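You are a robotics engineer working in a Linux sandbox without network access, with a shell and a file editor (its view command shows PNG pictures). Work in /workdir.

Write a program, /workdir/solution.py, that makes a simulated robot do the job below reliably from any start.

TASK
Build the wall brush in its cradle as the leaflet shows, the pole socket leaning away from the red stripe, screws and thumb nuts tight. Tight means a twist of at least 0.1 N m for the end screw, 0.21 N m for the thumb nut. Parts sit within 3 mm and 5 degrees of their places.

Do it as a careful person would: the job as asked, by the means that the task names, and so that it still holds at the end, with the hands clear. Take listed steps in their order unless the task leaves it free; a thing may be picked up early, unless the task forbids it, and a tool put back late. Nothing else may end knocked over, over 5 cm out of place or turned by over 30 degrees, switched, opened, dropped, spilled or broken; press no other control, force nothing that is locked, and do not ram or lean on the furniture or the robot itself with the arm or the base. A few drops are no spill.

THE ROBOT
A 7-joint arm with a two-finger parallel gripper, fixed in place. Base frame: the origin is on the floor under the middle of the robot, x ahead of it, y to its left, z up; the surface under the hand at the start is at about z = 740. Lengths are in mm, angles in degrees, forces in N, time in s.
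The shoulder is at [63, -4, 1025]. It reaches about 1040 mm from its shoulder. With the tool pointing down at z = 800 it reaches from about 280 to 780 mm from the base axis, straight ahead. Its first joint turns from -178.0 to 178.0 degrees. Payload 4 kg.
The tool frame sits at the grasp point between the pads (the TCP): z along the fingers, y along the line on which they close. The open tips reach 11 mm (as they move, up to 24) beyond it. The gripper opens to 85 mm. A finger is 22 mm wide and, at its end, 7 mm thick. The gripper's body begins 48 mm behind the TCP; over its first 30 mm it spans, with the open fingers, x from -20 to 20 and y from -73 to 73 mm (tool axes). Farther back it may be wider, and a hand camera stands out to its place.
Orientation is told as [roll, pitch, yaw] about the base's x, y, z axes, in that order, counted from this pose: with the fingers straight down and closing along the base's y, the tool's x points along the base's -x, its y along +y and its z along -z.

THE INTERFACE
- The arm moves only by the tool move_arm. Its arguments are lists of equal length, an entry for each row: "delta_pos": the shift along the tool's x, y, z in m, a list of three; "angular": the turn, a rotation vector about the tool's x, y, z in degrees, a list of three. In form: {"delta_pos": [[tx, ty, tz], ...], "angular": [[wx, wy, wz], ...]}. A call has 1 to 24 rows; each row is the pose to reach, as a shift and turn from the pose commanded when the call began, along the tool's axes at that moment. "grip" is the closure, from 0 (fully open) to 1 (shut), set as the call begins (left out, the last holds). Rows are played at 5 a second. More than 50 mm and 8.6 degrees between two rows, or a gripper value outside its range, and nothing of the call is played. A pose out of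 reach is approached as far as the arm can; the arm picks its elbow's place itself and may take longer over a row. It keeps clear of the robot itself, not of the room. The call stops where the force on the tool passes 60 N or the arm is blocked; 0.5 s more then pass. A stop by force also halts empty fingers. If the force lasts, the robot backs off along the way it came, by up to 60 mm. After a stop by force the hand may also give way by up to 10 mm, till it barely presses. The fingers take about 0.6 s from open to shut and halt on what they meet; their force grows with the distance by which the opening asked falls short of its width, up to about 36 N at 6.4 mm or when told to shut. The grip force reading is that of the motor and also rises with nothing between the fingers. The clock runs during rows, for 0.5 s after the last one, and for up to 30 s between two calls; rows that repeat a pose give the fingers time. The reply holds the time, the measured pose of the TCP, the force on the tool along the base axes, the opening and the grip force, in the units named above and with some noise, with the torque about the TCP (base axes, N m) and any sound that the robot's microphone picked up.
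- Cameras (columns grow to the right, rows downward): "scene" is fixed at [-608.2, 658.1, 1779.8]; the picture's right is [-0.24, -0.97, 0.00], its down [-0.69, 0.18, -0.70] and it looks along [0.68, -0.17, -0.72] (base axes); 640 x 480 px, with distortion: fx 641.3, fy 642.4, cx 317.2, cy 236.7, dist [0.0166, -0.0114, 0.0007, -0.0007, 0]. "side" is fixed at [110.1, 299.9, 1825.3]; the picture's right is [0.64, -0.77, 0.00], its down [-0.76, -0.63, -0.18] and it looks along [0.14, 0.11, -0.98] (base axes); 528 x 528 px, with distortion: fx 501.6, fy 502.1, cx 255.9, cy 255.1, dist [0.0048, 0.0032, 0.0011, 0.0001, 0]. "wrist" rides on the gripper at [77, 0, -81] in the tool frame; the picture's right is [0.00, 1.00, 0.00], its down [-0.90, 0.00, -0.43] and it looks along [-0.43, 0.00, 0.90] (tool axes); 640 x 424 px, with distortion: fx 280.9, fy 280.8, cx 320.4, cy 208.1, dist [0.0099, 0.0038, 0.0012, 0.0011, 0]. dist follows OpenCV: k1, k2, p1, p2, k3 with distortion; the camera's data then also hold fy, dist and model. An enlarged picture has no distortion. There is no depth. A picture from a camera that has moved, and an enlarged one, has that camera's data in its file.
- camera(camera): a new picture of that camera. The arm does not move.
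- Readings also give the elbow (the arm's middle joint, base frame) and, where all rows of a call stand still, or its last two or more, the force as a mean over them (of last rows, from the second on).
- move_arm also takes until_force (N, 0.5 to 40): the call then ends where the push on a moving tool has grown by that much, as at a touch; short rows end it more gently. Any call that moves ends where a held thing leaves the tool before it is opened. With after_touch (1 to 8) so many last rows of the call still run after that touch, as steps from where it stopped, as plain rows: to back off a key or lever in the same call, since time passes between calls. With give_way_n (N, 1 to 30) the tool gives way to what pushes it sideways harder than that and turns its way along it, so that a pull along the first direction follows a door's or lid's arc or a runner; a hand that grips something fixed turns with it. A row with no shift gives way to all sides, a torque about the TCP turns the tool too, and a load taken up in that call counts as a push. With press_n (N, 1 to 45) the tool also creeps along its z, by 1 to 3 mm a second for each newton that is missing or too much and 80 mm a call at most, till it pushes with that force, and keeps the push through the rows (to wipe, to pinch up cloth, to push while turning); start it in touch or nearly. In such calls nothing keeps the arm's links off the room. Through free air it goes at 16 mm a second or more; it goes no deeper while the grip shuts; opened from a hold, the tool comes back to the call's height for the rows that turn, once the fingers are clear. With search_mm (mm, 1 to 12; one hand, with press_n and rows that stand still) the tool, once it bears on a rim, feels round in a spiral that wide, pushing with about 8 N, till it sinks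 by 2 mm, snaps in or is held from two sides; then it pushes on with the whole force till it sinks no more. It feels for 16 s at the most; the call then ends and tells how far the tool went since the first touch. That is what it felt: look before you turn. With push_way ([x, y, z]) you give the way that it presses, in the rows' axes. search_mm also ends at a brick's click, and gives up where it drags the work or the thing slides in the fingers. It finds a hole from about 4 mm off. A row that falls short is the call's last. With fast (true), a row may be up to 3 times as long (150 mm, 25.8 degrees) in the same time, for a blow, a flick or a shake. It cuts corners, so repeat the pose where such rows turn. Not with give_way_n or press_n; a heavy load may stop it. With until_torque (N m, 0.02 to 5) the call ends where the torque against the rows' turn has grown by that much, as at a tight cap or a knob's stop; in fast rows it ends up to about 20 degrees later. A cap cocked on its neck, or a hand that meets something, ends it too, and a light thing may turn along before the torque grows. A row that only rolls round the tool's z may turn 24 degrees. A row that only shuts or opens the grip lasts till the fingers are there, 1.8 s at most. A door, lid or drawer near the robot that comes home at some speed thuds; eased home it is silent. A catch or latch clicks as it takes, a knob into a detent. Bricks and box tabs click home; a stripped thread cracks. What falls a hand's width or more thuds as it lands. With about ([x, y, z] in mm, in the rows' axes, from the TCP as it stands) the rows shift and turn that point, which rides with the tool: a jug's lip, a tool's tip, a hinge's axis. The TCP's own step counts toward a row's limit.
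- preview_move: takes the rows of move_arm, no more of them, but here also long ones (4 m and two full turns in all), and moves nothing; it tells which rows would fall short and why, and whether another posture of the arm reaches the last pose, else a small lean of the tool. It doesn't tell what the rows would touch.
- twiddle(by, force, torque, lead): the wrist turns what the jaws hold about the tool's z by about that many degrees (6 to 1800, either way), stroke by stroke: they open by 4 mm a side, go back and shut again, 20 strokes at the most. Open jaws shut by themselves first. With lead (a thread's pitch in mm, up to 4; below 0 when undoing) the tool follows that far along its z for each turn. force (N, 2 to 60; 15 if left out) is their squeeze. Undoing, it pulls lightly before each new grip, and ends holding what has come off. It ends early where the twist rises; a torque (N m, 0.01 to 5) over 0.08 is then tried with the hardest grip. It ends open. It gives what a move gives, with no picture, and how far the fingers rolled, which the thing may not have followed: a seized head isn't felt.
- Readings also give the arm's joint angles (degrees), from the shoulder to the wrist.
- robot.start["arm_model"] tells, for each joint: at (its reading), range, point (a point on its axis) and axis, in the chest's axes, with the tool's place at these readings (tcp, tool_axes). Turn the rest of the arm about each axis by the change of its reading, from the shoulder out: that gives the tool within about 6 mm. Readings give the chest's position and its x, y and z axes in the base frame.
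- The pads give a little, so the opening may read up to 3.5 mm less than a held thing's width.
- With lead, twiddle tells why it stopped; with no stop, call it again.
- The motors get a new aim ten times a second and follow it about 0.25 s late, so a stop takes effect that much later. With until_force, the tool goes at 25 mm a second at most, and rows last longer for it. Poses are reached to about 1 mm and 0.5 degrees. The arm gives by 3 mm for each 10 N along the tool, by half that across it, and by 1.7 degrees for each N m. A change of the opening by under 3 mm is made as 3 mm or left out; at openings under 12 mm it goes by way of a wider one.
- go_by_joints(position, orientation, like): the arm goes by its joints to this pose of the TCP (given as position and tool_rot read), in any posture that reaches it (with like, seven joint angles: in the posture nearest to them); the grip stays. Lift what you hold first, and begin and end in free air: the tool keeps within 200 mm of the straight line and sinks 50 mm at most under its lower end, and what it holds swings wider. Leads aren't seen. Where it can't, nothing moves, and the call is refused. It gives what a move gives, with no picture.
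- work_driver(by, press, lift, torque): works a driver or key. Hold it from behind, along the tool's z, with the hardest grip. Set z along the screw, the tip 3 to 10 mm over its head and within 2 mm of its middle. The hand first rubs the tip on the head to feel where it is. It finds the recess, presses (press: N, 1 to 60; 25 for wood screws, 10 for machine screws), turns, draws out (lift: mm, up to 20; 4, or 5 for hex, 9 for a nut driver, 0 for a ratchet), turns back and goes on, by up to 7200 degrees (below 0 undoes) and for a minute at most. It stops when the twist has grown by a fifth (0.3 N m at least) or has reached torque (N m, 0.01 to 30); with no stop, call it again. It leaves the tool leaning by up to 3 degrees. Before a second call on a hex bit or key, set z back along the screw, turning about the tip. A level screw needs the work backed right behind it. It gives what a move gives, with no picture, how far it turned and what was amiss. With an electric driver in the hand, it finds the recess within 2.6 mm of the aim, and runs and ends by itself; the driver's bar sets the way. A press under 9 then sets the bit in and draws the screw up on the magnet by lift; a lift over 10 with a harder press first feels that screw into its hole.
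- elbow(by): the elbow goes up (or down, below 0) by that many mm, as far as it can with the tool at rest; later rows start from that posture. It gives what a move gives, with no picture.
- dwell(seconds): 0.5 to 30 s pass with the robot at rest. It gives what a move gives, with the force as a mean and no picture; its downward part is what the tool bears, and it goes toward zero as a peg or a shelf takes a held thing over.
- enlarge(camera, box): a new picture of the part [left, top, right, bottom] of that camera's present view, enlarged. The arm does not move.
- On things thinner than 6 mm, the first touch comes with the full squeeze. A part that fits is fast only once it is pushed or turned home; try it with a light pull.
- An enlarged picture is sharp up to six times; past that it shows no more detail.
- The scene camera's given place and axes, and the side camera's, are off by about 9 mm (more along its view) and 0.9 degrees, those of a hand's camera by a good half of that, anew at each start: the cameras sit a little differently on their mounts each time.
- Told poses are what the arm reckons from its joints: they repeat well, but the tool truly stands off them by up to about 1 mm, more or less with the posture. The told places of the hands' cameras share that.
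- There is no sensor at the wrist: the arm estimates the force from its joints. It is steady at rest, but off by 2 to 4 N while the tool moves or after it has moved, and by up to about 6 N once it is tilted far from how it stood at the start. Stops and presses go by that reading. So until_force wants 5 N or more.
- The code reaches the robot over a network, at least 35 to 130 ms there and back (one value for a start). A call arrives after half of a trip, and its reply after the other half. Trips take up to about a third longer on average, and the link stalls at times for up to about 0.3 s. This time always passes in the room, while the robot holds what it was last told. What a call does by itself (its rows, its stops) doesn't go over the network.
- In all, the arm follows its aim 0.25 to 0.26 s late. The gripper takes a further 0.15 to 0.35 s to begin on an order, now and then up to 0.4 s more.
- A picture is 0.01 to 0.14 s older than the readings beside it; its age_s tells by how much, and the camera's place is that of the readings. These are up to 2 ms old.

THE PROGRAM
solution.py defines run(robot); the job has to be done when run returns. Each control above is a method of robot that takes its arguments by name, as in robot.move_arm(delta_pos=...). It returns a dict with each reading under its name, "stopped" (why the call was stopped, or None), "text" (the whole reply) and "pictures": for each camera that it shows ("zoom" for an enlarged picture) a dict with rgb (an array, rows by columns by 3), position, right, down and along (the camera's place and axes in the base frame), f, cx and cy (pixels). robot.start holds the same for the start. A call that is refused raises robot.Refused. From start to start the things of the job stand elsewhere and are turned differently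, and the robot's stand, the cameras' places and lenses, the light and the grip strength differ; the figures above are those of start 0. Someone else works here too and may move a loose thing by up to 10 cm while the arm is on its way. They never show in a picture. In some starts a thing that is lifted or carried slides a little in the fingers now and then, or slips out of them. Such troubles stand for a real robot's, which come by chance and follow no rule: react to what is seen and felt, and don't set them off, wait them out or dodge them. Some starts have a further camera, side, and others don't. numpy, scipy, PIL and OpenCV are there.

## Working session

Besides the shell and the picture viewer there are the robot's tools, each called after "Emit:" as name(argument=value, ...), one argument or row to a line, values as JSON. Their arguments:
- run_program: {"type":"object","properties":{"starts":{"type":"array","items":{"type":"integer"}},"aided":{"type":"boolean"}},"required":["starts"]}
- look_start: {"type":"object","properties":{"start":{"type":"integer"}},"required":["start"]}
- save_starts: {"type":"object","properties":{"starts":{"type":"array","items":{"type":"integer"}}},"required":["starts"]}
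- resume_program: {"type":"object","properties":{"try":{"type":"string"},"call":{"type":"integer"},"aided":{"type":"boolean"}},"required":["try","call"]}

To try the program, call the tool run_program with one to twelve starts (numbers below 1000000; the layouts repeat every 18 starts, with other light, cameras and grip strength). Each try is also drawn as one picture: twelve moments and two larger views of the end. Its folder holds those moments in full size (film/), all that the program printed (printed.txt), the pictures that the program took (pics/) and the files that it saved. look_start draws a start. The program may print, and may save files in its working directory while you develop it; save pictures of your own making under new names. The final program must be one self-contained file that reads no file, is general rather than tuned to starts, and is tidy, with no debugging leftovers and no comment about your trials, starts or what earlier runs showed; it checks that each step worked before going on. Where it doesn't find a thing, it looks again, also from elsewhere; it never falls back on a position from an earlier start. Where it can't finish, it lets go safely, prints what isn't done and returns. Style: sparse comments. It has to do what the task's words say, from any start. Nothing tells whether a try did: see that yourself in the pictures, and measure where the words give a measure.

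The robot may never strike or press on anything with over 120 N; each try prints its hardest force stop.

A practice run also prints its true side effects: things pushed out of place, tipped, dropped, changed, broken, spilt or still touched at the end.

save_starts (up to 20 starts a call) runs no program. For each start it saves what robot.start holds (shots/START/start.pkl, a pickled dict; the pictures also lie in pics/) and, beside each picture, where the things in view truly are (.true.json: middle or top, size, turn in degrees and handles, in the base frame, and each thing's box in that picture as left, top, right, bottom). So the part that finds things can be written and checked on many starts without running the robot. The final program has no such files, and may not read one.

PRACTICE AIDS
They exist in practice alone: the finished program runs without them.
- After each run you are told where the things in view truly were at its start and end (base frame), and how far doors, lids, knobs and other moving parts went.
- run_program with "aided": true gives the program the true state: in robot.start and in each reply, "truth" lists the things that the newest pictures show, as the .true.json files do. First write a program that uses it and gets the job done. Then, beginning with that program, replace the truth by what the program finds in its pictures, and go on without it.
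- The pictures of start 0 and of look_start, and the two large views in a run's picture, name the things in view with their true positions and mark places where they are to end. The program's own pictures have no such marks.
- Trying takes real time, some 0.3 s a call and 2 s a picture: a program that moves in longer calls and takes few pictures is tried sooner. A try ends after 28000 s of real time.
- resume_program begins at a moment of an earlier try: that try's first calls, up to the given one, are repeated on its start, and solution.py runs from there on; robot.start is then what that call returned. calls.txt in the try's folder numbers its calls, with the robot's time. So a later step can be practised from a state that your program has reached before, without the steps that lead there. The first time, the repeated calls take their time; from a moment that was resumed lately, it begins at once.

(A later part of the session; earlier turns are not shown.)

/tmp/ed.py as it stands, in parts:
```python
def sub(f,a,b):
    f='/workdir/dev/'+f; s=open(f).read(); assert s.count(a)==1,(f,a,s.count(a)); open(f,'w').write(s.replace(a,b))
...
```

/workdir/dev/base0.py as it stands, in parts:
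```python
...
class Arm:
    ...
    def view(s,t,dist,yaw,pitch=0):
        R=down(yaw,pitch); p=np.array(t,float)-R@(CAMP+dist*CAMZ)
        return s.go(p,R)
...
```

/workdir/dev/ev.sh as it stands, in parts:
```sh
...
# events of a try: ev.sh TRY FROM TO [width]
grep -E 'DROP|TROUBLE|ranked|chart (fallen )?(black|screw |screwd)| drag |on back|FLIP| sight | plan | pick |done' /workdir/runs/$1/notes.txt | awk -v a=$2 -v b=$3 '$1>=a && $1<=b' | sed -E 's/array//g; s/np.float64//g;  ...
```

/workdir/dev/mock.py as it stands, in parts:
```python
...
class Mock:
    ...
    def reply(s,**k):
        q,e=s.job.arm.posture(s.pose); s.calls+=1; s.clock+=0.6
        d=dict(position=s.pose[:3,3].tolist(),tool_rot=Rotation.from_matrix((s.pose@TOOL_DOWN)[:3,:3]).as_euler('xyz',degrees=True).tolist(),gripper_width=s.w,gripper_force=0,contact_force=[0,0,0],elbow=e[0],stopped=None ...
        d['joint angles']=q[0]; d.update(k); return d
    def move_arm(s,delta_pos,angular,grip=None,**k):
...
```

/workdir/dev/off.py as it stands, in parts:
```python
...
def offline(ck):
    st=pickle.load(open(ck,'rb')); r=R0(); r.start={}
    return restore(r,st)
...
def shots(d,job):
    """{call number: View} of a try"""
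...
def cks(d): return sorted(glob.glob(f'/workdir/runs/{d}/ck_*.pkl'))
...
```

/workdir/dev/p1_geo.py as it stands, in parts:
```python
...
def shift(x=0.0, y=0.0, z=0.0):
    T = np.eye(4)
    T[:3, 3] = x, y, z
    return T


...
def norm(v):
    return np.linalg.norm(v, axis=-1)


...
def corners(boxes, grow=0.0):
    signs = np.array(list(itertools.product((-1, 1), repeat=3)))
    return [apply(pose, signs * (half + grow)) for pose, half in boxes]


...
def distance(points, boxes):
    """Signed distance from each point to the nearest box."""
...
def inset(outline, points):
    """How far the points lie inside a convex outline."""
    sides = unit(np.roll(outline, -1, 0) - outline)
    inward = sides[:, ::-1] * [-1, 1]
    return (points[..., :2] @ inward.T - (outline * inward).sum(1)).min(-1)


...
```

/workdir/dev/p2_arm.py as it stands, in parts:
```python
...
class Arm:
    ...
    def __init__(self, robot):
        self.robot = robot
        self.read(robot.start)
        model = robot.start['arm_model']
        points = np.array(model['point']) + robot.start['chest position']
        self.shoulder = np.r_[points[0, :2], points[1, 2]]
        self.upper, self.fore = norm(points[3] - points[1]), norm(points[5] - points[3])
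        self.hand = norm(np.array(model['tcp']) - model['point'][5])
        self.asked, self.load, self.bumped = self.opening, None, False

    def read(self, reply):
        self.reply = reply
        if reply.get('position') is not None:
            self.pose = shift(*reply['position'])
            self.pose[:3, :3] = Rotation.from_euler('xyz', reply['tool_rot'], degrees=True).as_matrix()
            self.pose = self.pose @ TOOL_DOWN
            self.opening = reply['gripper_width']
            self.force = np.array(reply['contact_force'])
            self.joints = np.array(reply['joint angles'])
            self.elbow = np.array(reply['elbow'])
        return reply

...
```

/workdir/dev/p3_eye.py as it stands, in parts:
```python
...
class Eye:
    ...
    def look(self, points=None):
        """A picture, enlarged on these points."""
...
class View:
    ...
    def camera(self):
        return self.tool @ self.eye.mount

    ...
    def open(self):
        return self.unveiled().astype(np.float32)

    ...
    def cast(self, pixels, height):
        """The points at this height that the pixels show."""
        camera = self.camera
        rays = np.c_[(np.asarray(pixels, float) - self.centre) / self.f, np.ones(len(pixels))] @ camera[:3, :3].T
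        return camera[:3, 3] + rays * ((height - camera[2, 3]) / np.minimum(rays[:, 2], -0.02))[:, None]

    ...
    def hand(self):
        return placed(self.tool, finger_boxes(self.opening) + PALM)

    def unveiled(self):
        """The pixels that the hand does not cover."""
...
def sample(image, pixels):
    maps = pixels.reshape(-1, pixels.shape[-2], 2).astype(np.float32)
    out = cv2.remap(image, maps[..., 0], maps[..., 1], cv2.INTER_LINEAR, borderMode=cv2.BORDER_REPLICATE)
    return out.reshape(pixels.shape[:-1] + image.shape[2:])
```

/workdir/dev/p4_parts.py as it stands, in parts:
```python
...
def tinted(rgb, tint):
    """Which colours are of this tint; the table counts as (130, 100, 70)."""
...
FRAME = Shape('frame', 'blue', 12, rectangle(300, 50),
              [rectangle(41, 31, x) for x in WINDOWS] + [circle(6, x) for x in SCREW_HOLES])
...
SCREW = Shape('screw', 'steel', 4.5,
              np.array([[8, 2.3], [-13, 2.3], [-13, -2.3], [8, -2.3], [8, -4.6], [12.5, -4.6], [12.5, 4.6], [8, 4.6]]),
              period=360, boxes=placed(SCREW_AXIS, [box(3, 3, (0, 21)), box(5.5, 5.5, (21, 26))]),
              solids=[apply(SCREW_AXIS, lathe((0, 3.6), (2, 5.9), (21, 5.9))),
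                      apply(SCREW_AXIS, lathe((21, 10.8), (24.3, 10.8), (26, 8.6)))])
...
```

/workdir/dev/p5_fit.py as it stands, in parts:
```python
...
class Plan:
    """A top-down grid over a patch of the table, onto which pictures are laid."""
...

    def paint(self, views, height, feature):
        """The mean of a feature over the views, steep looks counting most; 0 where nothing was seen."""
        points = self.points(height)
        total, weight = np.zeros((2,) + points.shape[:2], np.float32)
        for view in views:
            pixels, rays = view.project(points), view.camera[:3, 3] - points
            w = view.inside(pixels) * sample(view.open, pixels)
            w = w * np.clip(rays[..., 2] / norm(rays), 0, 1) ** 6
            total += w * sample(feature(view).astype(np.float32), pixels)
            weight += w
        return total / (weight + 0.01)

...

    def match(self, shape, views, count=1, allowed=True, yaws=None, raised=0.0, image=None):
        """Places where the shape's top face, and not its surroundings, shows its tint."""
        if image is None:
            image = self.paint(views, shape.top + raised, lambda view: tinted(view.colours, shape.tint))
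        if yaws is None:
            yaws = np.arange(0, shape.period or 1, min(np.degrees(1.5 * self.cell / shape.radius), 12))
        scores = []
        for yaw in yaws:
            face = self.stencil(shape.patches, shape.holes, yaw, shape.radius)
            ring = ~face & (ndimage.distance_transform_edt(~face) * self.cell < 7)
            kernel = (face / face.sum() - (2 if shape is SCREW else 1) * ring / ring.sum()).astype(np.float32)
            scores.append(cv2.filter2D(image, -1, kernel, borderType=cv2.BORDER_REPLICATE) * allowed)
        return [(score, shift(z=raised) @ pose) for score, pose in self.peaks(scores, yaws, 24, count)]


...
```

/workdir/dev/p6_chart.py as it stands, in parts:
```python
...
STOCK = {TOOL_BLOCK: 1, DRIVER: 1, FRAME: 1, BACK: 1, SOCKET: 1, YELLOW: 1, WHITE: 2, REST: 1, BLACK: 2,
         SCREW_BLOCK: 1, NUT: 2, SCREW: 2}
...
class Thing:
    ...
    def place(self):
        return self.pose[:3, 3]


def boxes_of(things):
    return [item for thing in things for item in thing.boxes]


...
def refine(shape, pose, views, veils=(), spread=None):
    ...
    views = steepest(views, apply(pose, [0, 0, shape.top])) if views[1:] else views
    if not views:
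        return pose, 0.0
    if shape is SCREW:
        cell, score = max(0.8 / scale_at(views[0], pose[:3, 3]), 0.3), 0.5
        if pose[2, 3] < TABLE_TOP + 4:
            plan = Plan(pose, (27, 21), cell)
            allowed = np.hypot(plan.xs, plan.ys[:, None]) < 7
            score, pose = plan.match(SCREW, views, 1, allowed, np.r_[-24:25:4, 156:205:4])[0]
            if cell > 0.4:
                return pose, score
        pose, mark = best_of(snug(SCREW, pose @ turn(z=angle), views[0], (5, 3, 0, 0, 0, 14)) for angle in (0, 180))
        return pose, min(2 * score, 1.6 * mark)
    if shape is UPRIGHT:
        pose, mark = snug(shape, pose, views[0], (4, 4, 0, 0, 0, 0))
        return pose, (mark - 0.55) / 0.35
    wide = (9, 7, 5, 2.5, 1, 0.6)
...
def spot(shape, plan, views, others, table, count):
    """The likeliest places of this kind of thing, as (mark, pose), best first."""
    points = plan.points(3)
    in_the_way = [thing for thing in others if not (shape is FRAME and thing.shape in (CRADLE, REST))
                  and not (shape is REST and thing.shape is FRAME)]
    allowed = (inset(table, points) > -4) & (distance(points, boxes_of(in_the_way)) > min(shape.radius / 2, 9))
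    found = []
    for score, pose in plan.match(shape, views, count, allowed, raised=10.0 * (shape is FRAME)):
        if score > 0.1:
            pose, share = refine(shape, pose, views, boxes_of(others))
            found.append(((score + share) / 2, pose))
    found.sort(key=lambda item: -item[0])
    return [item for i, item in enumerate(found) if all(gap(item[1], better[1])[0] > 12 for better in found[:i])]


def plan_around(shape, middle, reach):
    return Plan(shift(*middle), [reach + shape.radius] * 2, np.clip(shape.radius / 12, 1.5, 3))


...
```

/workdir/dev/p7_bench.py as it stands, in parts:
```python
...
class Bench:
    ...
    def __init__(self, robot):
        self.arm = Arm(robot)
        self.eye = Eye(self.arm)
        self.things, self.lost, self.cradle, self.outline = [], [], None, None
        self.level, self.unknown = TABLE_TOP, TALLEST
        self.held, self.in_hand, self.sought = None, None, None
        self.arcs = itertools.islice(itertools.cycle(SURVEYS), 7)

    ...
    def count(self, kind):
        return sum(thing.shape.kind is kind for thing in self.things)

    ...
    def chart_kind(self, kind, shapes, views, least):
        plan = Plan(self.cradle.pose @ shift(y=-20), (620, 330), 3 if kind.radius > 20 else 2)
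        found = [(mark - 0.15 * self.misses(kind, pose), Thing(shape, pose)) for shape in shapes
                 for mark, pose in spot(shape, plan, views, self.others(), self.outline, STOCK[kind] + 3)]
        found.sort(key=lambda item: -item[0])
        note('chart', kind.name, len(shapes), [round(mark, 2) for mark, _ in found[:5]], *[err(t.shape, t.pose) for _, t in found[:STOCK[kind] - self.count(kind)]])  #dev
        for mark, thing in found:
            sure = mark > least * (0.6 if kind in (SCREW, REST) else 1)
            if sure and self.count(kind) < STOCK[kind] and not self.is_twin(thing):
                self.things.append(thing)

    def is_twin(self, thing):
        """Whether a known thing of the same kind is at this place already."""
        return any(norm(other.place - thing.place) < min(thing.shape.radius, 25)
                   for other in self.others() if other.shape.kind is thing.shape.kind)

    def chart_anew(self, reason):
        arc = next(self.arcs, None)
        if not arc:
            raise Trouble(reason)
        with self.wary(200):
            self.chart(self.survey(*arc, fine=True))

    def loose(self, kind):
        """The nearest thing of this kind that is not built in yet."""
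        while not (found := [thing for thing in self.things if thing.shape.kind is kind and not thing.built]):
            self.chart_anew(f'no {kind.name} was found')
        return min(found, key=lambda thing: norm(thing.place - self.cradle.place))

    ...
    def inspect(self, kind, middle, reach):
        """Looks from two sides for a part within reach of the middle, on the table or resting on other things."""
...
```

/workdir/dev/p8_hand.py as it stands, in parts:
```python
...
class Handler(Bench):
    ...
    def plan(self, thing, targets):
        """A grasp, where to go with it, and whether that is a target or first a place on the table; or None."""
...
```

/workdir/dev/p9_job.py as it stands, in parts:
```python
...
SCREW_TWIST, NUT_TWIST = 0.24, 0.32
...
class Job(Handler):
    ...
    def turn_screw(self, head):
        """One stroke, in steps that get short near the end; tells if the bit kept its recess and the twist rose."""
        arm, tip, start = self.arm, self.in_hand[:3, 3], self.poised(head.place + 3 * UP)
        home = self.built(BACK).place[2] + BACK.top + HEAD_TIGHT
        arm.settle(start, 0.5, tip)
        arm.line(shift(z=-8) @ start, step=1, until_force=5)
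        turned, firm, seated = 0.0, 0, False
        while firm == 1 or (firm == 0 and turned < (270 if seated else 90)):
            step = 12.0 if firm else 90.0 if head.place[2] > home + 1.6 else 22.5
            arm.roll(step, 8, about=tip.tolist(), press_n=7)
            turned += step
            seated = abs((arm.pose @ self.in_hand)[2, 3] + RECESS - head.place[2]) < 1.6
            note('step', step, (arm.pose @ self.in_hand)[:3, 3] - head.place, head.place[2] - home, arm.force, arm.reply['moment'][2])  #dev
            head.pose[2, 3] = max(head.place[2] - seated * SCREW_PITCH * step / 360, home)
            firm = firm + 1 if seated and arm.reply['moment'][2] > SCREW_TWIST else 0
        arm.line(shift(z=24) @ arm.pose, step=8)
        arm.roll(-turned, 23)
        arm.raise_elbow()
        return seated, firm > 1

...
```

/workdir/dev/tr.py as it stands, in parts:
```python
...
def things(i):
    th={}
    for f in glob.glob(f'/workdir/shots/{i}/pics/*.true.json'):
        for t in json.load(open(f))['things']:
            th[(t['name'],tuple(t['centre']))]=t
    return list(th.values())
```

View /tmp/m.png

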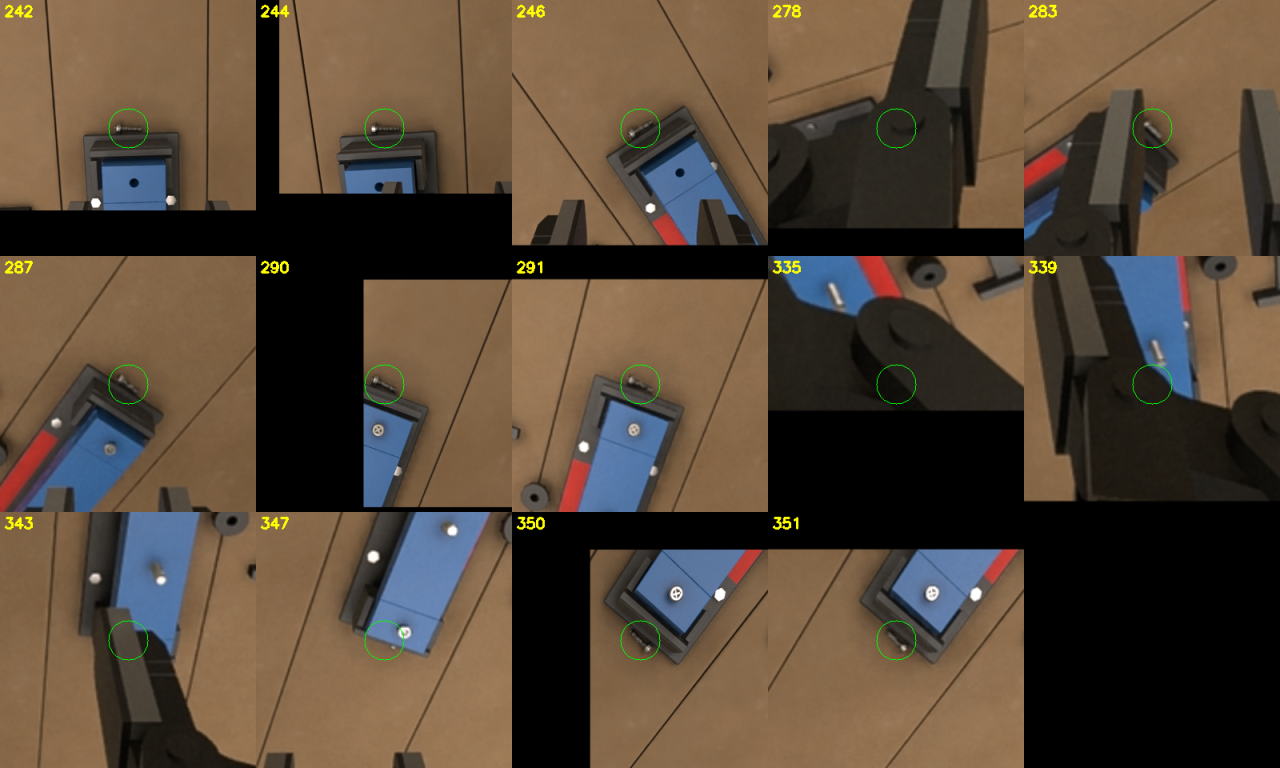

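```bash
cd /workdir; cat dev/p3_eye.py; sed -n 200,241p dev/p5_fit.py; grep -n -E 'CRADLE|SCREW|UPRIGHT' dev/p4_parts.py; grep -n -A14 'def hidden' dev/p1_geo.py; grep -n -B1 -A22 'def finger_points' dev/p1_geo.py
```

```text
# ---------------------------------------------------------------- pictures

def camera_pose(picture):
    T = shift(*picture['position'])
    u, _, v = np.linalg.svd(np.array([picture['right'], picture['down'], picture['along']]).T)
    T[:3, :3] = u @ v
    return T


class Eye:
    """The wrist camera: its told mount, the error of that mount, and how it renders the table's colour."""

    def __init__(self, arm):
        self.arm = arm
        self.whole = arm.robot.start['pictures']['wrist']
        self.told_mount = inv(arm.pose) @ camera_pose(self.whole)
        self.error = np.eye(4)
        self.balance = np.ones(3, np.float32)

    @property
    def mount(self):
        return self.told_mount @ self.error

    def pixels(self, points, tool):
        """Where points fall in the whole picture, and how deep they lie."""
        p = apply(inv(tool @ self.mount), points)
        depth = np.maximum(p[:, 2:], 1)
        return p[:, :2] / depth * self.whole['f'] + [self.whole['cx'], self.whole['cy']], depth[:, 0]

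    def balance_on(self, views):
        """Scales the colours so that the table, the commonest brown, reads (130, 100, 70)."""
        rgb = np.concatenate([view.rgb[view.unveiled()][::7] for view in views])
        r, g, b = rgb.T
        brown = (r > 1.08 * g) & (r < 1.7 * g) & (r > 1.42 * b) & (g < 2 * b) & (g > 30)
        if brown.sum() < 500:
            raise Trouble('the table was not seen')
        self.balance = (np.array([130, 100, 70]) / np.median(rgb[brown], 0)).astype(np.float32)

    def look(self, points=None):
        """A picture, enlarged on these points."""
        size = np.array(self.whole['rgb'].shape[1::-1], float)
        middle, half = size / 2, size / 2
        if points is not None:
            seen = np.clip(self.pixels(points, self.arm.pose)[0], 0, size)
            low, high = seen.min(0), seen.max(0)
            half = size / 2 * np.clip(((high - low) / size).max(), 1 / 6, 1)
            middle = np.clip((low + high) / 2, half, size - half)
        edges = [int(round(v)) for v in np.r_[middle - half, middle + half]]
        reply = self.arm.call('enlarge', camera='wrist', box=edges)
        self.last = View(self, reply['pictures']['zoom'], self.arm.pose, self.arm.opening)  #dev
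        return View(self, reply['pictures']['zoom'], self.arm.pose, self.arm.opening)


class View:
    def __init__(self, eye, picture, tool, opening):
        self.eye, self.tool, self.opening = eye, tool, opening
        self.rgb = picture['rgb'].astype(np.float32)
        self.f, self.centre = picture['f'], np.array([picture['cx'], picture['cy']])

    @property
    def camera(self):
        return self.tool @ self.eye.mount

    def colours(self):
        return self.rgb * self.eye.balance

    def open(self):
        return self.unveiled().astype(np.float32)

    def project(self, points):
        p = apply(inv(self.camera), points)
        return p[..., :2] / np.maximum(p[..., 2:], 1) * self.f + self.centre

    def cast(self, pixels, height):
        """The points at this height that the pixels show."""
        camera = self.camera
        rays = np.c_[(np.asarray(pixels, float) - self.centre) / self.f, np.ones(len(pixels))] @ camera[:3, :3].T
        return camera[:3, 3] + rays * ((height - camera[2, 3]) / np.minimum(rays[:, 2], -0.02))[:, None]

    def inside(self, pixels, border=0.0):
        return ((pixels >= border) & (pixels <= np.array(self.rgb.shape[1::-1]) - 1 - border)).all(-1)

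    def hand(self):
        return placed(self.tool, finger_boxes(self.opening) + PALM)

    def unveiled(self):
        """The pixels that the hand does not cover."""
        mask = np.ones(self.rgb.shape[:2], np.uint8)
        for solid in corners(self.hand(), 2):
            if (apply(inv(self.camera), solid)[:, 2] > 1).any():
                cv2.fillConvexPoly(mask, hull(np.clip(self.project(solid), -2e4, 2e4)).astype(np.int32), 0)
        return mask > 0


def sample(image, pixels):
    maps = pixels.reshape(-1, pixels.shape[-2], 2).astype(np.float32)
    out = cv2.remap(image, maps[..., 0], maps[..., 1], cv2.INTER_LINEAR, borderMode=cv2.BORDER_REPLICATE)
    return out.reshape(pixels.shape[:-1] + image.shape[2:])


def snug(shape, pose, view, spread, veils=()):
    """Moves a pose within its spread till the part's outline lies on edges; returns it with a mark from 0 to 1."""
    random, spread = np.random.default_rng(0), np.array(spread, float)
    scale, best, mark = scale_at(view, pose[:3, 3]), np.zeros(6), 0.0
    size = norm(spread * np.r_[1, 1, 1, [np.radians(shape.radius)] * 3])
    for shrink in (1, 0.3, 0.1, 0.04):
        points, normals = contour(view, shape, pose @ twist(best), veils)
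        if len(points) < 12:
            return pose, 0.0
        field = edge_field(view, max(0.05 * shrink * size * scale, 0.15 * scale, 1))
        tries = best + shrink * spread * np.r_[np.zeros((1, 6)), random.normal(0, 0.7, (3000, 6))]
        moved = points @ Rotation.from_rotvec(tries[:, 3:], degrees=True).as_matrix().transpose(0, 2, 1)
        xx, xy, yy = np.moveaxis(sample(field, view.project(apply(pose, moved + tries[:, None, :3]))), -1, 0)
        across = xx * normals[:, 0] ** 2 + 2 * xy * normals.prod(1) + yy * normals[:, 1] ** 2
        edge = np.sqrt(np.abs(across)) - np.sqrt(np.abs(xx + yy - across))
        marks = (edge / (np.abs(edge) + 0.03)).mean(1)
        winner = np.argmax(marks - 0.01 * ((tries / (spread + 1e-6)) ** 2).sum(1))
        best, mark = tries[winner], marks[winner]
    return pose @ twist(best), float(mark)


def fit_stripe(eye, views, cradle, x):
    """From the guess x, finds the camera's mounting error and the cradle's pose; returns them with a mark."""
    spread = np.array([6, 6, 6, 1, 1, 1, 30, 30, 0.1, 0.02, 0.02, 10])
    for reach in (14, 8, 4, 2, 1):
        eye.error = twist(x)
        traces = [trace(view, CRADLE, cradle @ twist(x[6:]), reach, ()) for view in views]
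        counts = [len(traced[0]) for traced in traces]
        scales = [scale_at(view, cradle[:3, 3]) for view in views]
        ends = np.concatenate([np.abs(traced[0][:, 0]) > 84 for traced in traces])

        def residuals(v):
            eye.error = twist(v)
            return np.concatenate([misses(view, cradle @ twist(v[6:]), traced) / scale
                                   for view, traced, scale in zip(views, traces, scales)])

        trust = np.repeat([30 / (count + 20) for count in counts], counts) * (1 + 3 * ends)
        x = solve(residuals, x, spread, 1.5 * reach, trust)
    close = np.abs(residuals(x)) < 0.7
    return (twist(x), cradle @ twist(x[6:])), close.mean() if close[ends].sum() > 8 else 0.0
75:SCREW_HOLES, STUDS, WINDOWS = (-136, 136), (-54, 54), (-96, -48, 0, 48, 96)
85:SCREW_AXIS = shift(-13, 0, 2.3) @ turn(y=82)  # the lying screw's tip, with z toward its head
87:CRADLE = Shape('cradle', 'red', 8.4, rectangle(170, 18, y=-34), period=360, veils=POST_BOXES,
90:              [rectangle(41, 31, x) for x in WINDOWS] + [circle(6, x) for x in SCREW_HOLES])
91:BACK = Shape('back', 'blue', 15, rectangle(300, 50), [circle(6.8, x) for x in SCREW_HOLES], veils=STUD_BOXES,
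100:SCREW = Shape('screw', 'steel', 4.5,
102:              period=360, boxes=placed(SCREW_AXIS, [box(3, 3, (0, 21)), box(5.5, 5.5, (21, 26))]),
103:              solids=[apply(SCREW_AXIS, lathe((0, 3.6), (2, 5.9), (21, 5.9))),
104:                      apply(SCREW_AXIS, lathe((21, 10.8), (24.3, 10.8), (26, 8.6)))])
106:UPRIGHT = Shape('upright screw', 'steel', 26, circle(10), period=0, solids=[lathe((26, 8.6))])
107:HEAD.kind, UPRIGHT.kind, UPRIGHT.rest, SCREW.fallen = SCREW, SCREW, inv(SCREW_AXIS), [UPRIGHT]
115:SCREW_BLOCK = Shape('screw block', 'wood', 18, rectangle(80, 36))
156:def hidden(eye, points, boxes, margin=0.0):
157-    """Which points lie behind a box as seen from the eye."""
158-    out = np.zeros(len(points), bool)
159-    for pose, half in boxes:
160-        back = inv(pose)
161-        start = apply(back, eye)
162-        ray = apply(back, points) - start
163-        ray[np.abs(ray) < 1e-9] = 1e-9
164-        a, b = (-half - margin - start) / ray, (half + margin - start) / ray
165-        enter, leave = np.minimum(a, b).max(1), np.maximum(a, b).min(1)
166-        out |= (enter < leave) & (enter > 0) & (enter < 1)
167-    return out
168-
169-
170-# ---------------------------------------------------------------- the hand
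196-@functools.lru_cache(None)
197:def finger_points(opening):
198-    fingers = finger_boxes(opening)
199-    return np.r_[skin(fingers[::5], 5.6), skin(fingers, 14)]
```

```bash
cd /workdir; sed -n 1,159p dev/p4_parts.py; cat /tmp/t33.py; cat /tmp/ed.py
```

```text
# ---------------------------------------------------------------- the parts

def tinted(rgb, tint):
    """Which colours are of this tint; the table counts as (130, 100, 70)."""
    r, g, b = np.moveaxis(rgb + 1.0, -1, 0)
    grey = (b > 0.69 * r) & (b < 1.15 * r)
    brown = (b > 0.38 * r) & (b < 0.66 * r) & (r < 1.7 * g)
    return {'red': lambda: (r > 2.1 * g) & (r > 45),
            'blue': lambda: (b > 1.25 * r) & (b > 35),
            'yellow': lambda: (b < 0.53 * g) & (g > 55) & (r < 1.8 * g),
            'white': lambda: grey & (g > 118),
            'dark': lambda: grey & (g < 115),
            'grey': lambda: grey,
            'wood': lambda: brown & (g > 122),
            'table': lambda: brown & (g < 135),
            'steel': lambda: np.clip(((g + b) / (r + 7) - 1.25) / 0.35, 0, 1)}[tint]()


def rectangle(length, width, x=0.0, y=0.0):
    return np.array([[1, 1], [-1, 1], [-1, -1], [1, -1]]) * [length / 2, width / 2] + [x, y]


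def circle(diameter, x=0.0, y=0.0):
    return polar(diameter / 2, np.arange(0, 360, 15)).T + [x, y]


def lathe(*profile):
    """The corners of a round body, given by pairs of z and diameter."""
    return np.array([[*point, z] for z, diameter in profile for point in circle(diameter)])


def edge_points(polygon, z, side):
    """Points along the polygon, each followed by the direction that leads off the face."""
    rows = []
    for a, b in zip(polygon, np.roll(polygon, -1, 0)):
        length, along = norm(b - a), unit(b - a)
        steps = [length / 2] if length < 8 else np.linspace(2.5, length - 2.5, int(min(length / 1.8, 45)))
        rows += [[*(a + along * step), z, side * along[1], -side * along[0], 0] for step in steps]
    return np.array(rows)


class Shape:
    """A kind of part: the boxes that it fills, and its tinted top face or else the solids that make its outline."""

    def __init__(self, name, tint, top, outline, holes=(), boxes=None, period=180, veils=(), solids=()):
        self.name, self.kind, self.rest, self.fallen = name, self, np.eye(4), []
        self.tint, self.top, self.patches, self.holes, self.period = tint, top, [outline], list(holes), period
        low, high = outline.min(0), outline.max(0)
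        self.boxes = boxes or [box((low[0], high[0]), (low[1], high[1]), (0, top))]
        self.veils, self.solids = list(veils), solids
        self.radius = norm(outline).max()
        self.edges = np.concatenate([edge_points(outline, top, 1)] + [edge_points(hole, top, -1) for hole in holes])


class Fallen(Shape):
    """A part tipped over about x. Pinched across x at its spot, it is set down in the state that comes next.
    Its handles, each a point with a spin and a width, only serve to fetch it."""

    def __init__(self, kind, rest, solids, spot, width, following=None, veils=()):
        cloud = apply(rest, np.concatenate(solids))
        low, high = cloud.min(0), cloud.max(0)
        rest = shift(*-(low + high)[:2] / 2, -low[2]) @ rest
        solids = [apply(rest, solid) for solid in solids]
        tint = 'grey' if kind.tint in ('white', 'dark') and kind is not NUT else kind.tint
        super().__init__(f'fallen {kind.name}', tint, 0.65 * (high - low)[2], hull(np.concatenate(solids)), (),
                         placed(rest, kind.boxes), 360, placed(rest, veils), solids)
        self.kind, self.rest, self.patches = kind, rest, [hull(solid) for solid in solids]
        self.spot, self.width, self.following = apply(rest, spot), width, following or kind
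        self.righted, self.handles = self.following.rest @ inv(rest), []
        kind.fallen.append(self)


SCREW_HOLES, STUDS, WINDOWS = (-136, 136), (-54, 54), (-96, -48, 0, 48, 96)
TABLE_TOP, LEDGE = 740.0, 40.0
TUBE = shift(z=6) @ turn(x=-25)
TUBE_BOX = placed(TUBE, [box(15, 15, (0, 92))])
STUD_BOXES = [box((x - 4, x + 4), 4, (15, 35)) for x in STUDS]
POST_BOXES = [box((x * 125, x * 159), 34, (0, 49)) for x in (-1, 1)]
BOLT_BOXES = [box((x * 94, x * 106), (y * 30, y * 42), (8, 13)) for x in (-1, 1) for y in (-1, 1)]
BLOCK_BOXES = [box(23, 18, (38, 48)), box(20, 15, (26, 38)), box(18, 13, (0, 26))]
HANDLE_BOX = [box(16, 14, (84, 190))]
BLADE = np.array([[x * half, y, z] for z, half in ((0, 0.9), (6, 3), (9, 3)) for x in (-1, 1) for y in (-0.45, 0.45)])
SCREW_AXIS = shift(-13, 0, 2.3) @ turn(y=82)  # the lying screw's tip, with z toward its head

CRADLE = Shape('cradle', 'red', 8.4, rectangle(170, 18, y=-34), period=360, veils=POST_BOXES,
               boxes=[box(165, 45, (0, 8))] + POST_BOXES + BOLT_BOXES)
FRAME = Shape('frame', 'blue', 12, rectangle(300, 50),
              [rectangle(41, 31, x) for x in WINDOWS] + [circle(6, x) for x in SCREW_HOLES])
BACK = Shape('back', 'blue', 15, rectangle(300, 50), [circle(6.8, x) for x in SCREW_HOLES], veils=STUD_BOXES,
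             boxes=[box(150, 25, (0, 15))] + STUD_BOXES)
WHITE = Shape('white block', 'white', 48, rectangle(45.7, 35.7), boxes=BLOCK_BOXES)
BLACK = Shape('black block', 'dark', 48, rectangle(44.6, 34.7), boxes=BLOCK_BOXES)
YELLOW = Shape('yellow block', 'yellow', 48, rectangle(45.7, 35.7), boxes=BLOCK_BOXES)
SOCKET = Shape('socket', 'white', 7, rectangle(140, 44), [circle(9.6, x) for x in STUDS], period=360,
               veils=TUBE_BOX + [box(19, 21, (6, 24))], boxes=[box(70, 22, (0, 7))] + TUBE_BOX)
SOCKET_SOLIDS = corners(SOCKET.boxes[:1]) + [apply(TUBE, lathe((8, d), (z, d))) for z, d in ((17, 36), (92, 30))]
NUT = Shape('thumb nut', 'dark', 17, circle(27.6), [circle(9)], period=0)
SCREW = Shape('screw', 'steel', 4.5,
              np.array([[8, 2.3], [-13, 2.3], [-13, -2.3], [8, -2.3], [8, -4.6], [12.5, -4.6], [12.5, 4.6], [8, 4.6]]),
              period=360, boxes=placed(SCREW_AXIS, [box(3, 3, (0, 21)), box(5.5, 5.5, (21, 26))]),
              solids=[apply(SCREW_AXIS, lathe((0, 3.6), (2, 5.9), (21, 5.9))),
                      apply(SCREW_AXIS, lathe((21, 10.8), (24.3, 10.8), (26, 8.6)))])
HEAD = Shape('screw head', 'steel', 0, circle(11), period=0, boxes=[box(5.5, 5.5, (-9, 0))], solids=[lathe((0, 8.6))])
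UPRIGHT = Shape('upright screw', 'steel', 26, circle(10), period=0, solids=[lathe((26, 8.6))])
HEAD.kind, UPRIGHT.kind, UPRIGHT.rest, SCREW.fallen = SCREW, SCREW, inv(SCREW_AXIS), [UPRIGHT]
HOLE = Shape('screw hole', 'blue', 0, circle(11), period=0, solids=[lathe((0, 6.8))])
DRIVER = Shape('screwdriver', 'red', 180, circle(28), period=0, boxes=HANDLE_BOX + [box(3, 3, (0, 84))],
               solids=[lathe((85, 16), (90.4, 24.8), (108.6, 22)),
                       lathe((108.6, 22), (134, 30.4), (175, 30.4), (190, 12))])
BIT = Shape('bit', 'steel', 0, circle(12), veils=[box(4, 4, (28, 90))],
            solids=[BLADE, BLADE[:, [1, 0, 2]], lathe((9, 6), (40, 6))])
TOOL_BLOCK = Shape('tool block', 'wood', 70, rectangle(105, 70), veils=placed(shift(z=6), HANDLE_BOX))
SCREW_BLOCK = Shape('screw block', 'wood', 18, rectangle(80, 36))
REST = Shape('frame rest', 'dark', 12,
             np.array([[85, 9], [-85, 9], [-85, 30], [-95, 30], [-95, -30], [-85, -30], [-85, -9],
                       [85, -9], [85, -30], [95, -30], [95, 30], [85, 30]], float),
             boxes=[box(85, 9, (0, 12)), box((85, 95), 30, (0, 12)), box((-95, -85), 30, (0, 12))])
LEAFLET = Shape('leaflet', 'white', 8, rectangle(420, 14, y=9), period=360,
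                boxes=placed(turn(x=-30), [box(218, (-2, 10), (0, 310))]) + [box(218, (0, 195), (0, 6))])


def top_edges(solid):
    """The edge points of that face of a box, given by its corners, which looks up."""
    top = solid[np.argsort(solid[:, 2])[4:]]
    edges = edge_points(hull(top), 0, 1)
    plane = np.linalg.lstsq(top * [1, 1, 0] + UP, top[:, 2], rcond=None)[0]
    edges[:, 2] = (edges[:, :3] + UP) @ plane
    return edges


def add_fallen_shapes():
    for block in (WHITE, BLACK, YELLOW):
        solids, veils = corners(BLOCK_BOXES, -0.5 if block is BLACK else -0.15), [box(18, 13, (0, 36))]
        on_side = Fallen(block, turn(x=81), solids, (0, 0, 41), 46, veils=veils)
        Fallen(block, turn(x=81) @ turn(z=90), solids, (0, 0, 41), 36, veils=veils)
        Fallen(block, turn(x=180), solids, (0, 0, 35), 46, on_side, veils)
        for shape in block.fallen:
            cap, neck, axis = top_edges(shape.solids[0]), top_edges(shape.solids[1]), shape.rest[:3, 2]
            shape.edges = np.r_[cap[cap[:, 3:] @ axis > -0.5], neck[np.abs(neck[:, 3:] @ axis) < 0.5]]
            shape.solids, shape.top = (), shape.edges[:, 2].min()
            bristles = apply(shape.rest, (0, 0, 13))
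            across = [(bristles, 0, 25)] if axis[2] < 0 else [((x, 0, 15), 0, 49) for x in (-9, 0, 9)]
            shape.handles = [(bristles, 90, shape.width - 11)] + across
    solids = [lathe((5, 27.8), (17, 27.8)), lathe((0, 17.5), (5, 17.5))]
    on_rim = Fallen(NUT, turn(x=90), solids, (0, 0, 14), 28)
    collar_up = Fallen(NUT, turn(x=180), solids, (0, 0, 3.5), 28, on_rim)
    collar_up.solids, collar_up.period = (), 0
    collar_up.edges = np.r_[edge_points(circle(27.6), 12, 1), edge_points(circle(17.5), 17, 1)]
    collar_up.handles = [((0, 0, z), spin, 28) for z in (9, 13) for spin in range(0, 180, 30)]
    on_rim.handles = [((0, 0, z), 0, 17) for z in (14, 19)]
    for tilt in (-70, 116):
        Fallen(SOCKET, turn(x=tilt), SOCKET_SOLIDS, apply(TUBE, (0, 0, 45)), 30)
    lying = Fallen(DRIVER, turn(x=88), DRIVER.solids, (0, 0, 142), 30)
    lying.handles = [(apply(lying.rest, (0, 0, z)), 90, width) for z, width in ((112, 25), (158, 30), (172, 30))]


add_fallen_shapes()
exec(open('/workdir/dev/off.py').read())
import sys, multiprocessing
def note(*a,show=None): pass
def one(d):
    job=offline(cks(d)[0]); S=shots(d,job); K=list(S.files); V=[S[k] for k in K[:7]]
    true={k:job.loose(k).place for k in (FRAME,BACK)}
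    oth=[t for t in job.things if t.shape in (CRADLE,LEAFLET,TOOL_BLOCK,DRIVER)]
    plan = Plan(job.cradle.pose @ shift(y=-20), (620, 330), 3); out=d
    for k in (BACK,FRAME):
        f=spot(k,plan,V,oth,job.outline,4)
        out+=f' | {k.name}:'+' '.join(f"{m:.2f}{min(true,key=lambda q:norm(true[q]-p[:3,3])).name[0]}{slope(p):.0f}" for m,p in f)
    return out
with multiprocessing.Pool(4) as P:
    for o in P.imap(one,[os.path.basename(p) for p in sorted(glob.glob('/workdir/runs/036_*'))+sorted(glob.glob('/workdir/runs/035_*'))]): print(o,flush=True)

def sub(f,a,b):
    f='/workdir/dev/'+f; s=open(f).read(); assert s.count(a)==1,(f,a,s.count(a)); open(f,'w').write(s.replace(a,b))
def between(f,a,b,new):
    f='/workdir/dev/'+f; s=open(f).read(); assert s.count(a)==1,(f,a,s.count(a)); i=s.index(a); j=s.index(b,i); open(f,'w').write(s[:i]+new+s[j:])
```

```bash
cd /workdir; grep -E 'chart screw 1|sight screw|TROUBLE|done the screw|ranked' runs/037_start114/notes.txt | sed 's/np.float64//g' | cut -c1-200; for d in runs/03[67]_start1*; do echo -n "$d "; grep -m1 -E 'chart screw 1' $d/notes.txt | sed 's/np.float64//g' | cut -c1-90; done
```

```text
35 chart screw 1 [0.32, 0.22, 0.21, 0.19, 0.19]  
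94 TROUBLE the black block at -48 mm the fingers met something at the black block 
97 ranked on_table [(0.94, 0, array([272., 441., 740.]), 0), (0.69, 1, array([271., 443., 740.]), 0), (0.68, 2, array([274., 439., 740.]), 0)] 
101 ranked on_table [(0.9, 0, array([272., 441., 740.]), 0), (0.66, 2, array([276., 438., 740.]), 2), (0.48, 1, array([270., 442., 740.]), 0)] 
236 sight screw 0.61 [-0.4 -1.1  0.  -0.  -0.  -4.4] 
254 sight screw 0.95 [ 0.1  0.2  0.   0.   0.  -0.5] 
273 == done the screw at -136 mm 468.80 50
307 chart screw 1 [0.23, 0.22, 0.21, 0.21, 0.21] 
307 chart screw 1 [0.23, 0.22, 0.21, 0.21, 0.21] 
337 chart screw 1 [0.28, 0.27, 0.22, 0.21, 0.21] 
337 chart screw 1 [0.28, 0.27, 0.22, 0.21, 0.21] 
342 sight screw 0.91 [-1.3  1.9  0.  -0.   0.  -0.5] 
360 == done the screw at 136 mm 588.30 80
runs/036_start110 34 chart screw 1 [0.54, 0.29, 0.21, 0.21, 0.2] [true [ 0.3 -0.7 -1.3] y174 t82] [true [ 0.
runs/036_start113 33 chart screw 1 [0.37, 0.24, 0.22, 0.21, 0.2] [true [ 0.8 -0.5 -1.3] y174 t82] [true [ 0.
runs/036_start116 39 chart screw 1 [0.54, 0.36, 0.22, 0.21, 0.18] [true [ 0.8 -0.7 -1.3] y122 t82] [true [-0
runs/036_start118 34 chart screw 1 [0.31, 0.28, 0.21, 0.2, 0.18] [true [ 1.6  2.  -1.3] y-116 t82] [true [ 2
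runs/036_start121 35 chart screw 1 [0.49, 0.41, 0.21, 0.2, 0.2] [true [ 0.7 -0.2 -1.3] y-177 t82] [true [ 0.
runs/036_start123 36 chart screw 1 [0.48, 0.32, 0.21, 0.21, 0.2] [true [ 0.4 -0.1 -1.3] y112 t82] [true [ 0.
runs/036_start124 36 chart screw 1 [0.31, 0.31, 0.2, 0.18, 0.18] [true [ 1.3  1.6 -1.3] y178 t82] [true [ 0.
runs/037_start108 36 chart screw 1 [0.28, 0.27, 0.22, 0.21, 0.21]  
runs/037_start109 34 chart screw 1 [0.36, 0.31, 0.24, 0.22, 0.21]  
runs/037_start111 37 chart screw 1 [0.42, 0.35, 0.22, 0.21, 0.21]  
runs/037_start112 46 chart screw 1 [0.45, 0.37, 0.22, 0.2, 0.18]  
runs/037_start114 35 chart screw 1 [0.32, 0.22, 0.21, 0.19, 0.19]  
runs/037_start115 34 chart screw 1 [0.37, 0.3, 0.21, 0.2, 0.2]  
runs/037_start117 37 chart screw 1 [0.51, 0.5, 0.22, 0.21, 0.19]  
runs/037_start119 37 chart screw 1 [0.55, 0.43, 0.21, 0.21, 0.2]  
runs/037_start120 34 chart screw 1 [0.33, 0.32, 0.21, 0.2, 0.2]  
runs/037_start122 35 chart screw 1 [0.5, 0.4, 0.22, 0.21, 0.2]  
runs/037_start125 35 chart screw 1 [0.42, 0.34, 0.22, 0.2, 0.19]  
runs/037_start134 36 chart screw 1 [0.51, 0.26, 0.22, 0.21, 0.2]  
```

```bash
cd /workdir; cp -r dev /tmp/dev_bak_037; cat > /tmp/e40.py <<'E'
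exec(open('/tmp/ed.py').read())
sub('p3_eye.py','''    def unveiled(self):
        """The pixels that the hand does not cover."""
        mask = np.ones(self.rgb.shape[:2], np.uint8)
        for solid in corners(self.hand(), 2):''','''    def unveiled(self, veils=()):
        """The pixels that neither the hand nor these boxes cover."""
        mask = np.ones(self.rgb.shape[:2], np.uint8)
        for solid in corners(self.hand(), 2) + corners(veils, 1):''')
sub('p5_fit.py','''    def paint(self, views, height, feature):''','''    def paint(self, views, height, feature, veils=()):''')
sub('p5_fit.py','''sample(view.open, pixels)
            w = w''','''sample(view.unveiled(veils).astype(np.float32) if veils else view.open, pixels)
            w = w''')
sub('p5_fit.py','''yaws=None, raised=0.0, image=None):''','''yaws=None, raised=0.0, image=None, veils=()):''')
sub('p5_fit.py','''lambda view: tinted(view.colours, shape.tint))
        if yaws''','''lambda view: tinted(view.colours, shape.tint), veils)
        if yaws''')
sub('p6_chart.py','''np.r_[-24:25:4, 156:205:4])[0]''','''np.r_[-24:25:4, 156:205:4], veils=veils)[0]''')
sub('p6_chart.py','''    allowed = (inset(table, points) > -4) & (distance(points, boxes_of(in_the_way)) > min(shape.radius / 2, 9))
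    found = []
    for score, pose in plan.match(shape, views, count, allowed, raised=10.0 * (shape is FRAME)):''','''    room = 2 if shape is SCREW else min(shape.radius / 2, 9)
    allowed = (inset(table, points) > -4) & (distance(points, boxes_of(in_the_way)) > room)
    found, veils = [], boxes_of(thing for thing in others if thing.built and shape is SCREW)
    for score, pose in plan.match(shape, views, count, allowed, raised=10.0 * (shape is FRAME), veils=veils):''')
E
python3 /tmp/e40.py; grep -n -A5 'def corners' dev/p1_geo.py; cat dev/load.py | head -30; cat > /tmp/t41.py <<'E'
exec(open('/workdir/dev/off.py').read())
import multiprocessing
def note(*a,show=None): pass
def one(a):
    d,ck,end,true=a
    job=offline([c for c in cks(d) if ck in c][0]); S=shots(d,job); K=[k for k in S.files if k<=end]
    oth=[t for t in job.things if not (t.shape is SCREW)]
    if end<260:
        v=S[end]; f=spot(SCREW,plan_around(SCREW,np.r_[true[:2],740]+[20,-30,0],145),[v],oth,job.outline,4)
    else:
        V=[S[k] for k in K[-21:]]
        f=spot(SCREW,Plan(job.cradle.pose @ shift(y=-20), (620, 330), 2),V,oth,job.outline,10)
    return f'{d} {end} '+' '.join(f"{m:.2f}{'*' if norm(p[:2,3]-true[:2])<8 else ''}" for m,p in f)
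p=np.array([243,553,744.])
jobs=[('037_start134','0246',n,p) for n in (242,244,246)]+[('037_start134','0268',n,p) for n in (303,355,389,419,449,483,513)]
j=offline([c for c in cks('037_start114') if '0273' in c][0]); S=shots('037_start114',j); q=S[342].cast([np.array(S[342].rgb.shape[1::-1])/2],744)[0]; print(q)
jobs+=[('037_start114','0273',n,q) for n in (307,337)]
with multiprocessing.Pool(4) as P:
    for o in P.imap(one,jobs): print(o,flush=True)
E
time python3 /tmp/t41.py
```

```text
117:def corners(boxes, grow=0.0):
118-    signs = np.array(list(itertools.product((-1, 1), repeat=3)))
119-    return [apply(pose, signs * (half + grow)) for pose, half in boxes]
120-
121-
122-def hull(points):
import sys,pickle,glob,time,re,os; sys.path.insert(0,'/workdir/dev')
for f in sorted(glob.glob('/workdir/dev/p[1-9]*_*.py')): exec(compile(open(f).read(),f,'exec'))
from mont import mont
np.set_printoptions(suppress=True,precision=2,linewidth=200)
class Rb: pass
def load(d):
    L=pickle.load(open(d+'/log.pkl','rb')); r=Rb(); r.start=L['start']; a=Arm(r); e=Eye(a)
    V=[View(e,l['pic'],camera_pose(l['pic'])@inv(e.told_mount),l['w']) for l in L['log']]
    th={}
    for v,l in zip(V,L['log']):
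        v.tag=l['tag']; v.truth=l.get('truth'); v.l=l
        for t in (l.get('truth') or []):
            th.setdefault((t['name'],tuple(t['centre'])),t)
    return a,e,V,list(th.values()),L
def draw(v,items,gamma=1):
    im=np.clip(255*(v.rgb[...,::-1]/255)**gamma,0,255).astype(np.uint8).copy()
    for sh,T in items:
        for p in v.project(apply(T,sh.rim)):
            if abs(p).max()<5000: cv2.circle(im,(int(round(p[0]*16)),int(round(p[1]*16))),8,(0,255,0),-1,cv2.LINE_AA,4)
    return im
[480.7 131.4 744. ]
037_start134 242 0.45*
037_start134 244 0.60*
037_start134 246 0.47*
037_start134 303 0.43* 0.23 0.21 0.21 0.20 0.19 0.17 0.15
037_start134 355 0.43* 0.23 0.22 0.19 0.18 0.14 0.11
037_start134 389 0.49* 0.23 0.21 0.19 0.18 0.17 0.12
037_start134 419 0.46* 0.23 0.23 0.21 0.20 0.20 0.17 0.16 0.05
037_start134 449 0.44* 0.22 0.22 0.19 0.17 0.17 0.11
037_start134 483 0.48* 0.21 0.21 0.19 0.17 0.17 0.11
037_start134 513 0.44* 0.22 0.21 0.20 0.20 0.20 0.16 0.14 0.06
037_start114 307 0.24* 0.23 0.22 0.21 0.21 0.21 0.20 0.11 0.06 0.06
037_start114 337 0.28* 0.27 0.22 0.21 0.21 0.21 0.12 0.07 0.07 0.05
real	0m23.315s
user	0m36.564s
sys	0m2.399s
```

```bash
cd /workdir; cat > /tmp/e41.py <<'E'
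exec(open('/tmp/ed.py').read())
sub('p7_bench.py','''        self.things, self.lost, self.cradle, self.outline = [], [], None, None
''','''        self.things, self.lost, self.doubts, self.cradle, self.outline = [], [], [], None, None
''')
sub('p7_bench.py','''            if sure and self.count(kind) < STOCK[kind] and not self.is_twin(thing):
                self.things.append(thing)
''','''            if sure and self.count(kind) < STOCK[kind] and not self.is_twin(thing):
                self.things.append(thing)
        if kind is SCREW:
            self.doubts = [thing.place for mark, thing in found if mark > 0.15 and not self.is_twin(thing)][:4]
''')
sub('p7_bench.py','''        """The nearest thing of this kind that is not built in yet."""
        while not (found := [thing for thing in self.things if thing.shape.kind is kind and not thing.built]):
            self.chart_anew(f'no {kind.name} was found')
''','''        """The nearest thing of this kind that is not built in yet; a speck that may be a screw gets a close look."""
        while not (found := [thing for thing in self.things if thing.shape.kind is kind and not thing.built]):
            if kind is not SCREW or not self.doubts:
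                self.chart_anew(f'no {kind.name} was found')
            elif screw := self.inspect(SCREW, self.doubts.pop(0), 20):
                self.things.append(screw)
''')
sub('p2_arm.py','''        self.robot = robot
        self.read(robot.start)''','''        self.robot, self.twists = robot, collections.deque(maxlen=24)
        self.read(robot.start)''')
sub('p2_arm.py','''            self.joints = np.array''','''            self.twists.append(reply['moment'][2])
            self.joints = np.array''')
sub('p9_job.py','''        turned, firm, seated = 0.0, 0, False
''','''        turned, firm, seated, idle = 0.0, 0, False, np.median(arm.twists)
''')
sub('p9_job.py','''            firm = firm + 1 if seated and arm.reply['moment'][2] > SCREW_TWIST else 0
''','''            wanted = SCREW_TWIST + 0.15 * (head.place[2] > home + 0.4)
            firm = firm + 1 if seated and arm.twists[-1] - idle > wanted else 0
''')
sub('p9_job.py',"arm.force, arm.reply['moment'][2])  #dev","arm.force, arm.twists[-1] - idle, idle)  #dev")
E
python3 /tmp/e41.py; grep -h -m3 -E '"?moment' runs/037_start108/calls.txt | cut -c1-200; sed -n 505,512p runs/037_start108/calls.txt | cut -c1-250; grep -c 'MNone' runs/037_start108/moves.txt; grep -m2 -E ' (twiddle|elbow|go_by)' runs/037_start108/moves.txt | cut -c1-200; grep -m1 twiddle runs/037_start109/moves.txt | cut -c1-200
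cat > solution.py <<'E'
import numpy as np
def run(robot):
    def t(tag, r):
        p = robot.camera(camera='wrist')
        b = [(x['name'], x['centre'], x['tilt']) for x in p.get('truth', []) if x['name'] in ('brush back',)]
        print(tag, r['position'], r['tool_rot'], r['contact_force'], r['moment'], b)
    t('start', robot.start)
    r = robot.move_arm(delta_pos=[[0, 0, -0.006], [0, 0, -0.012], [0, 0, -0.018], [0, 0, -0.024], [0, 0, -0.024]], angular=[[0, 0, 0]] * 5)
    t('lift', r)
    for k in range(3):
        r = robot.move_arm(delta_pos=[[0, 0, 0]] * 4, angular=[[0, 0, -23.0 * (i + 1)] for i in range(4)])
        t('roll', r)
E
```

```text
505 850.6 s move_arm
506 851.7 s move_arm
507 852.9 s move_arm
508 854.0 s move_arm
509 855.1 s move_arm
510 856.7 s move_arm
511 861.5 s move_arm
512 863.9 s elbow
0
3 elbow 0 [0] [0] -> [-217.2, 487.1, 1079.3] [-0.2, 0.1, 29.5] F[0.0, -0.6, -0.2] M[-0.15, 0.02, -0.08] w85.3 q[103.9, 41.0, -40.7, 48.4, 25.4, 97.6, 76.1] 
6 elbow 0 [0] [0] -> [-66.9, 545.9, 1080.3] [0.0, 0.1, 13.2] F[-0.5, -0.9, 0.3] M[0.2, -0.14, 0.05] w85.3 q[99.0, 36.4, -9.2, 49.4, 5.4, 94.5, 87.2] 
588 twiddle 0 [0] [0] -> [361.1, 439.3, 847.8] [0.1, -0.2, 114.4] F[0.0, -1.8, -1.7] M[0.18, -0.07, 0.09] w41.7 q[63.9, 41.6, 14.6, 84.9, -12.0, 55.1, -111.5] 
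```

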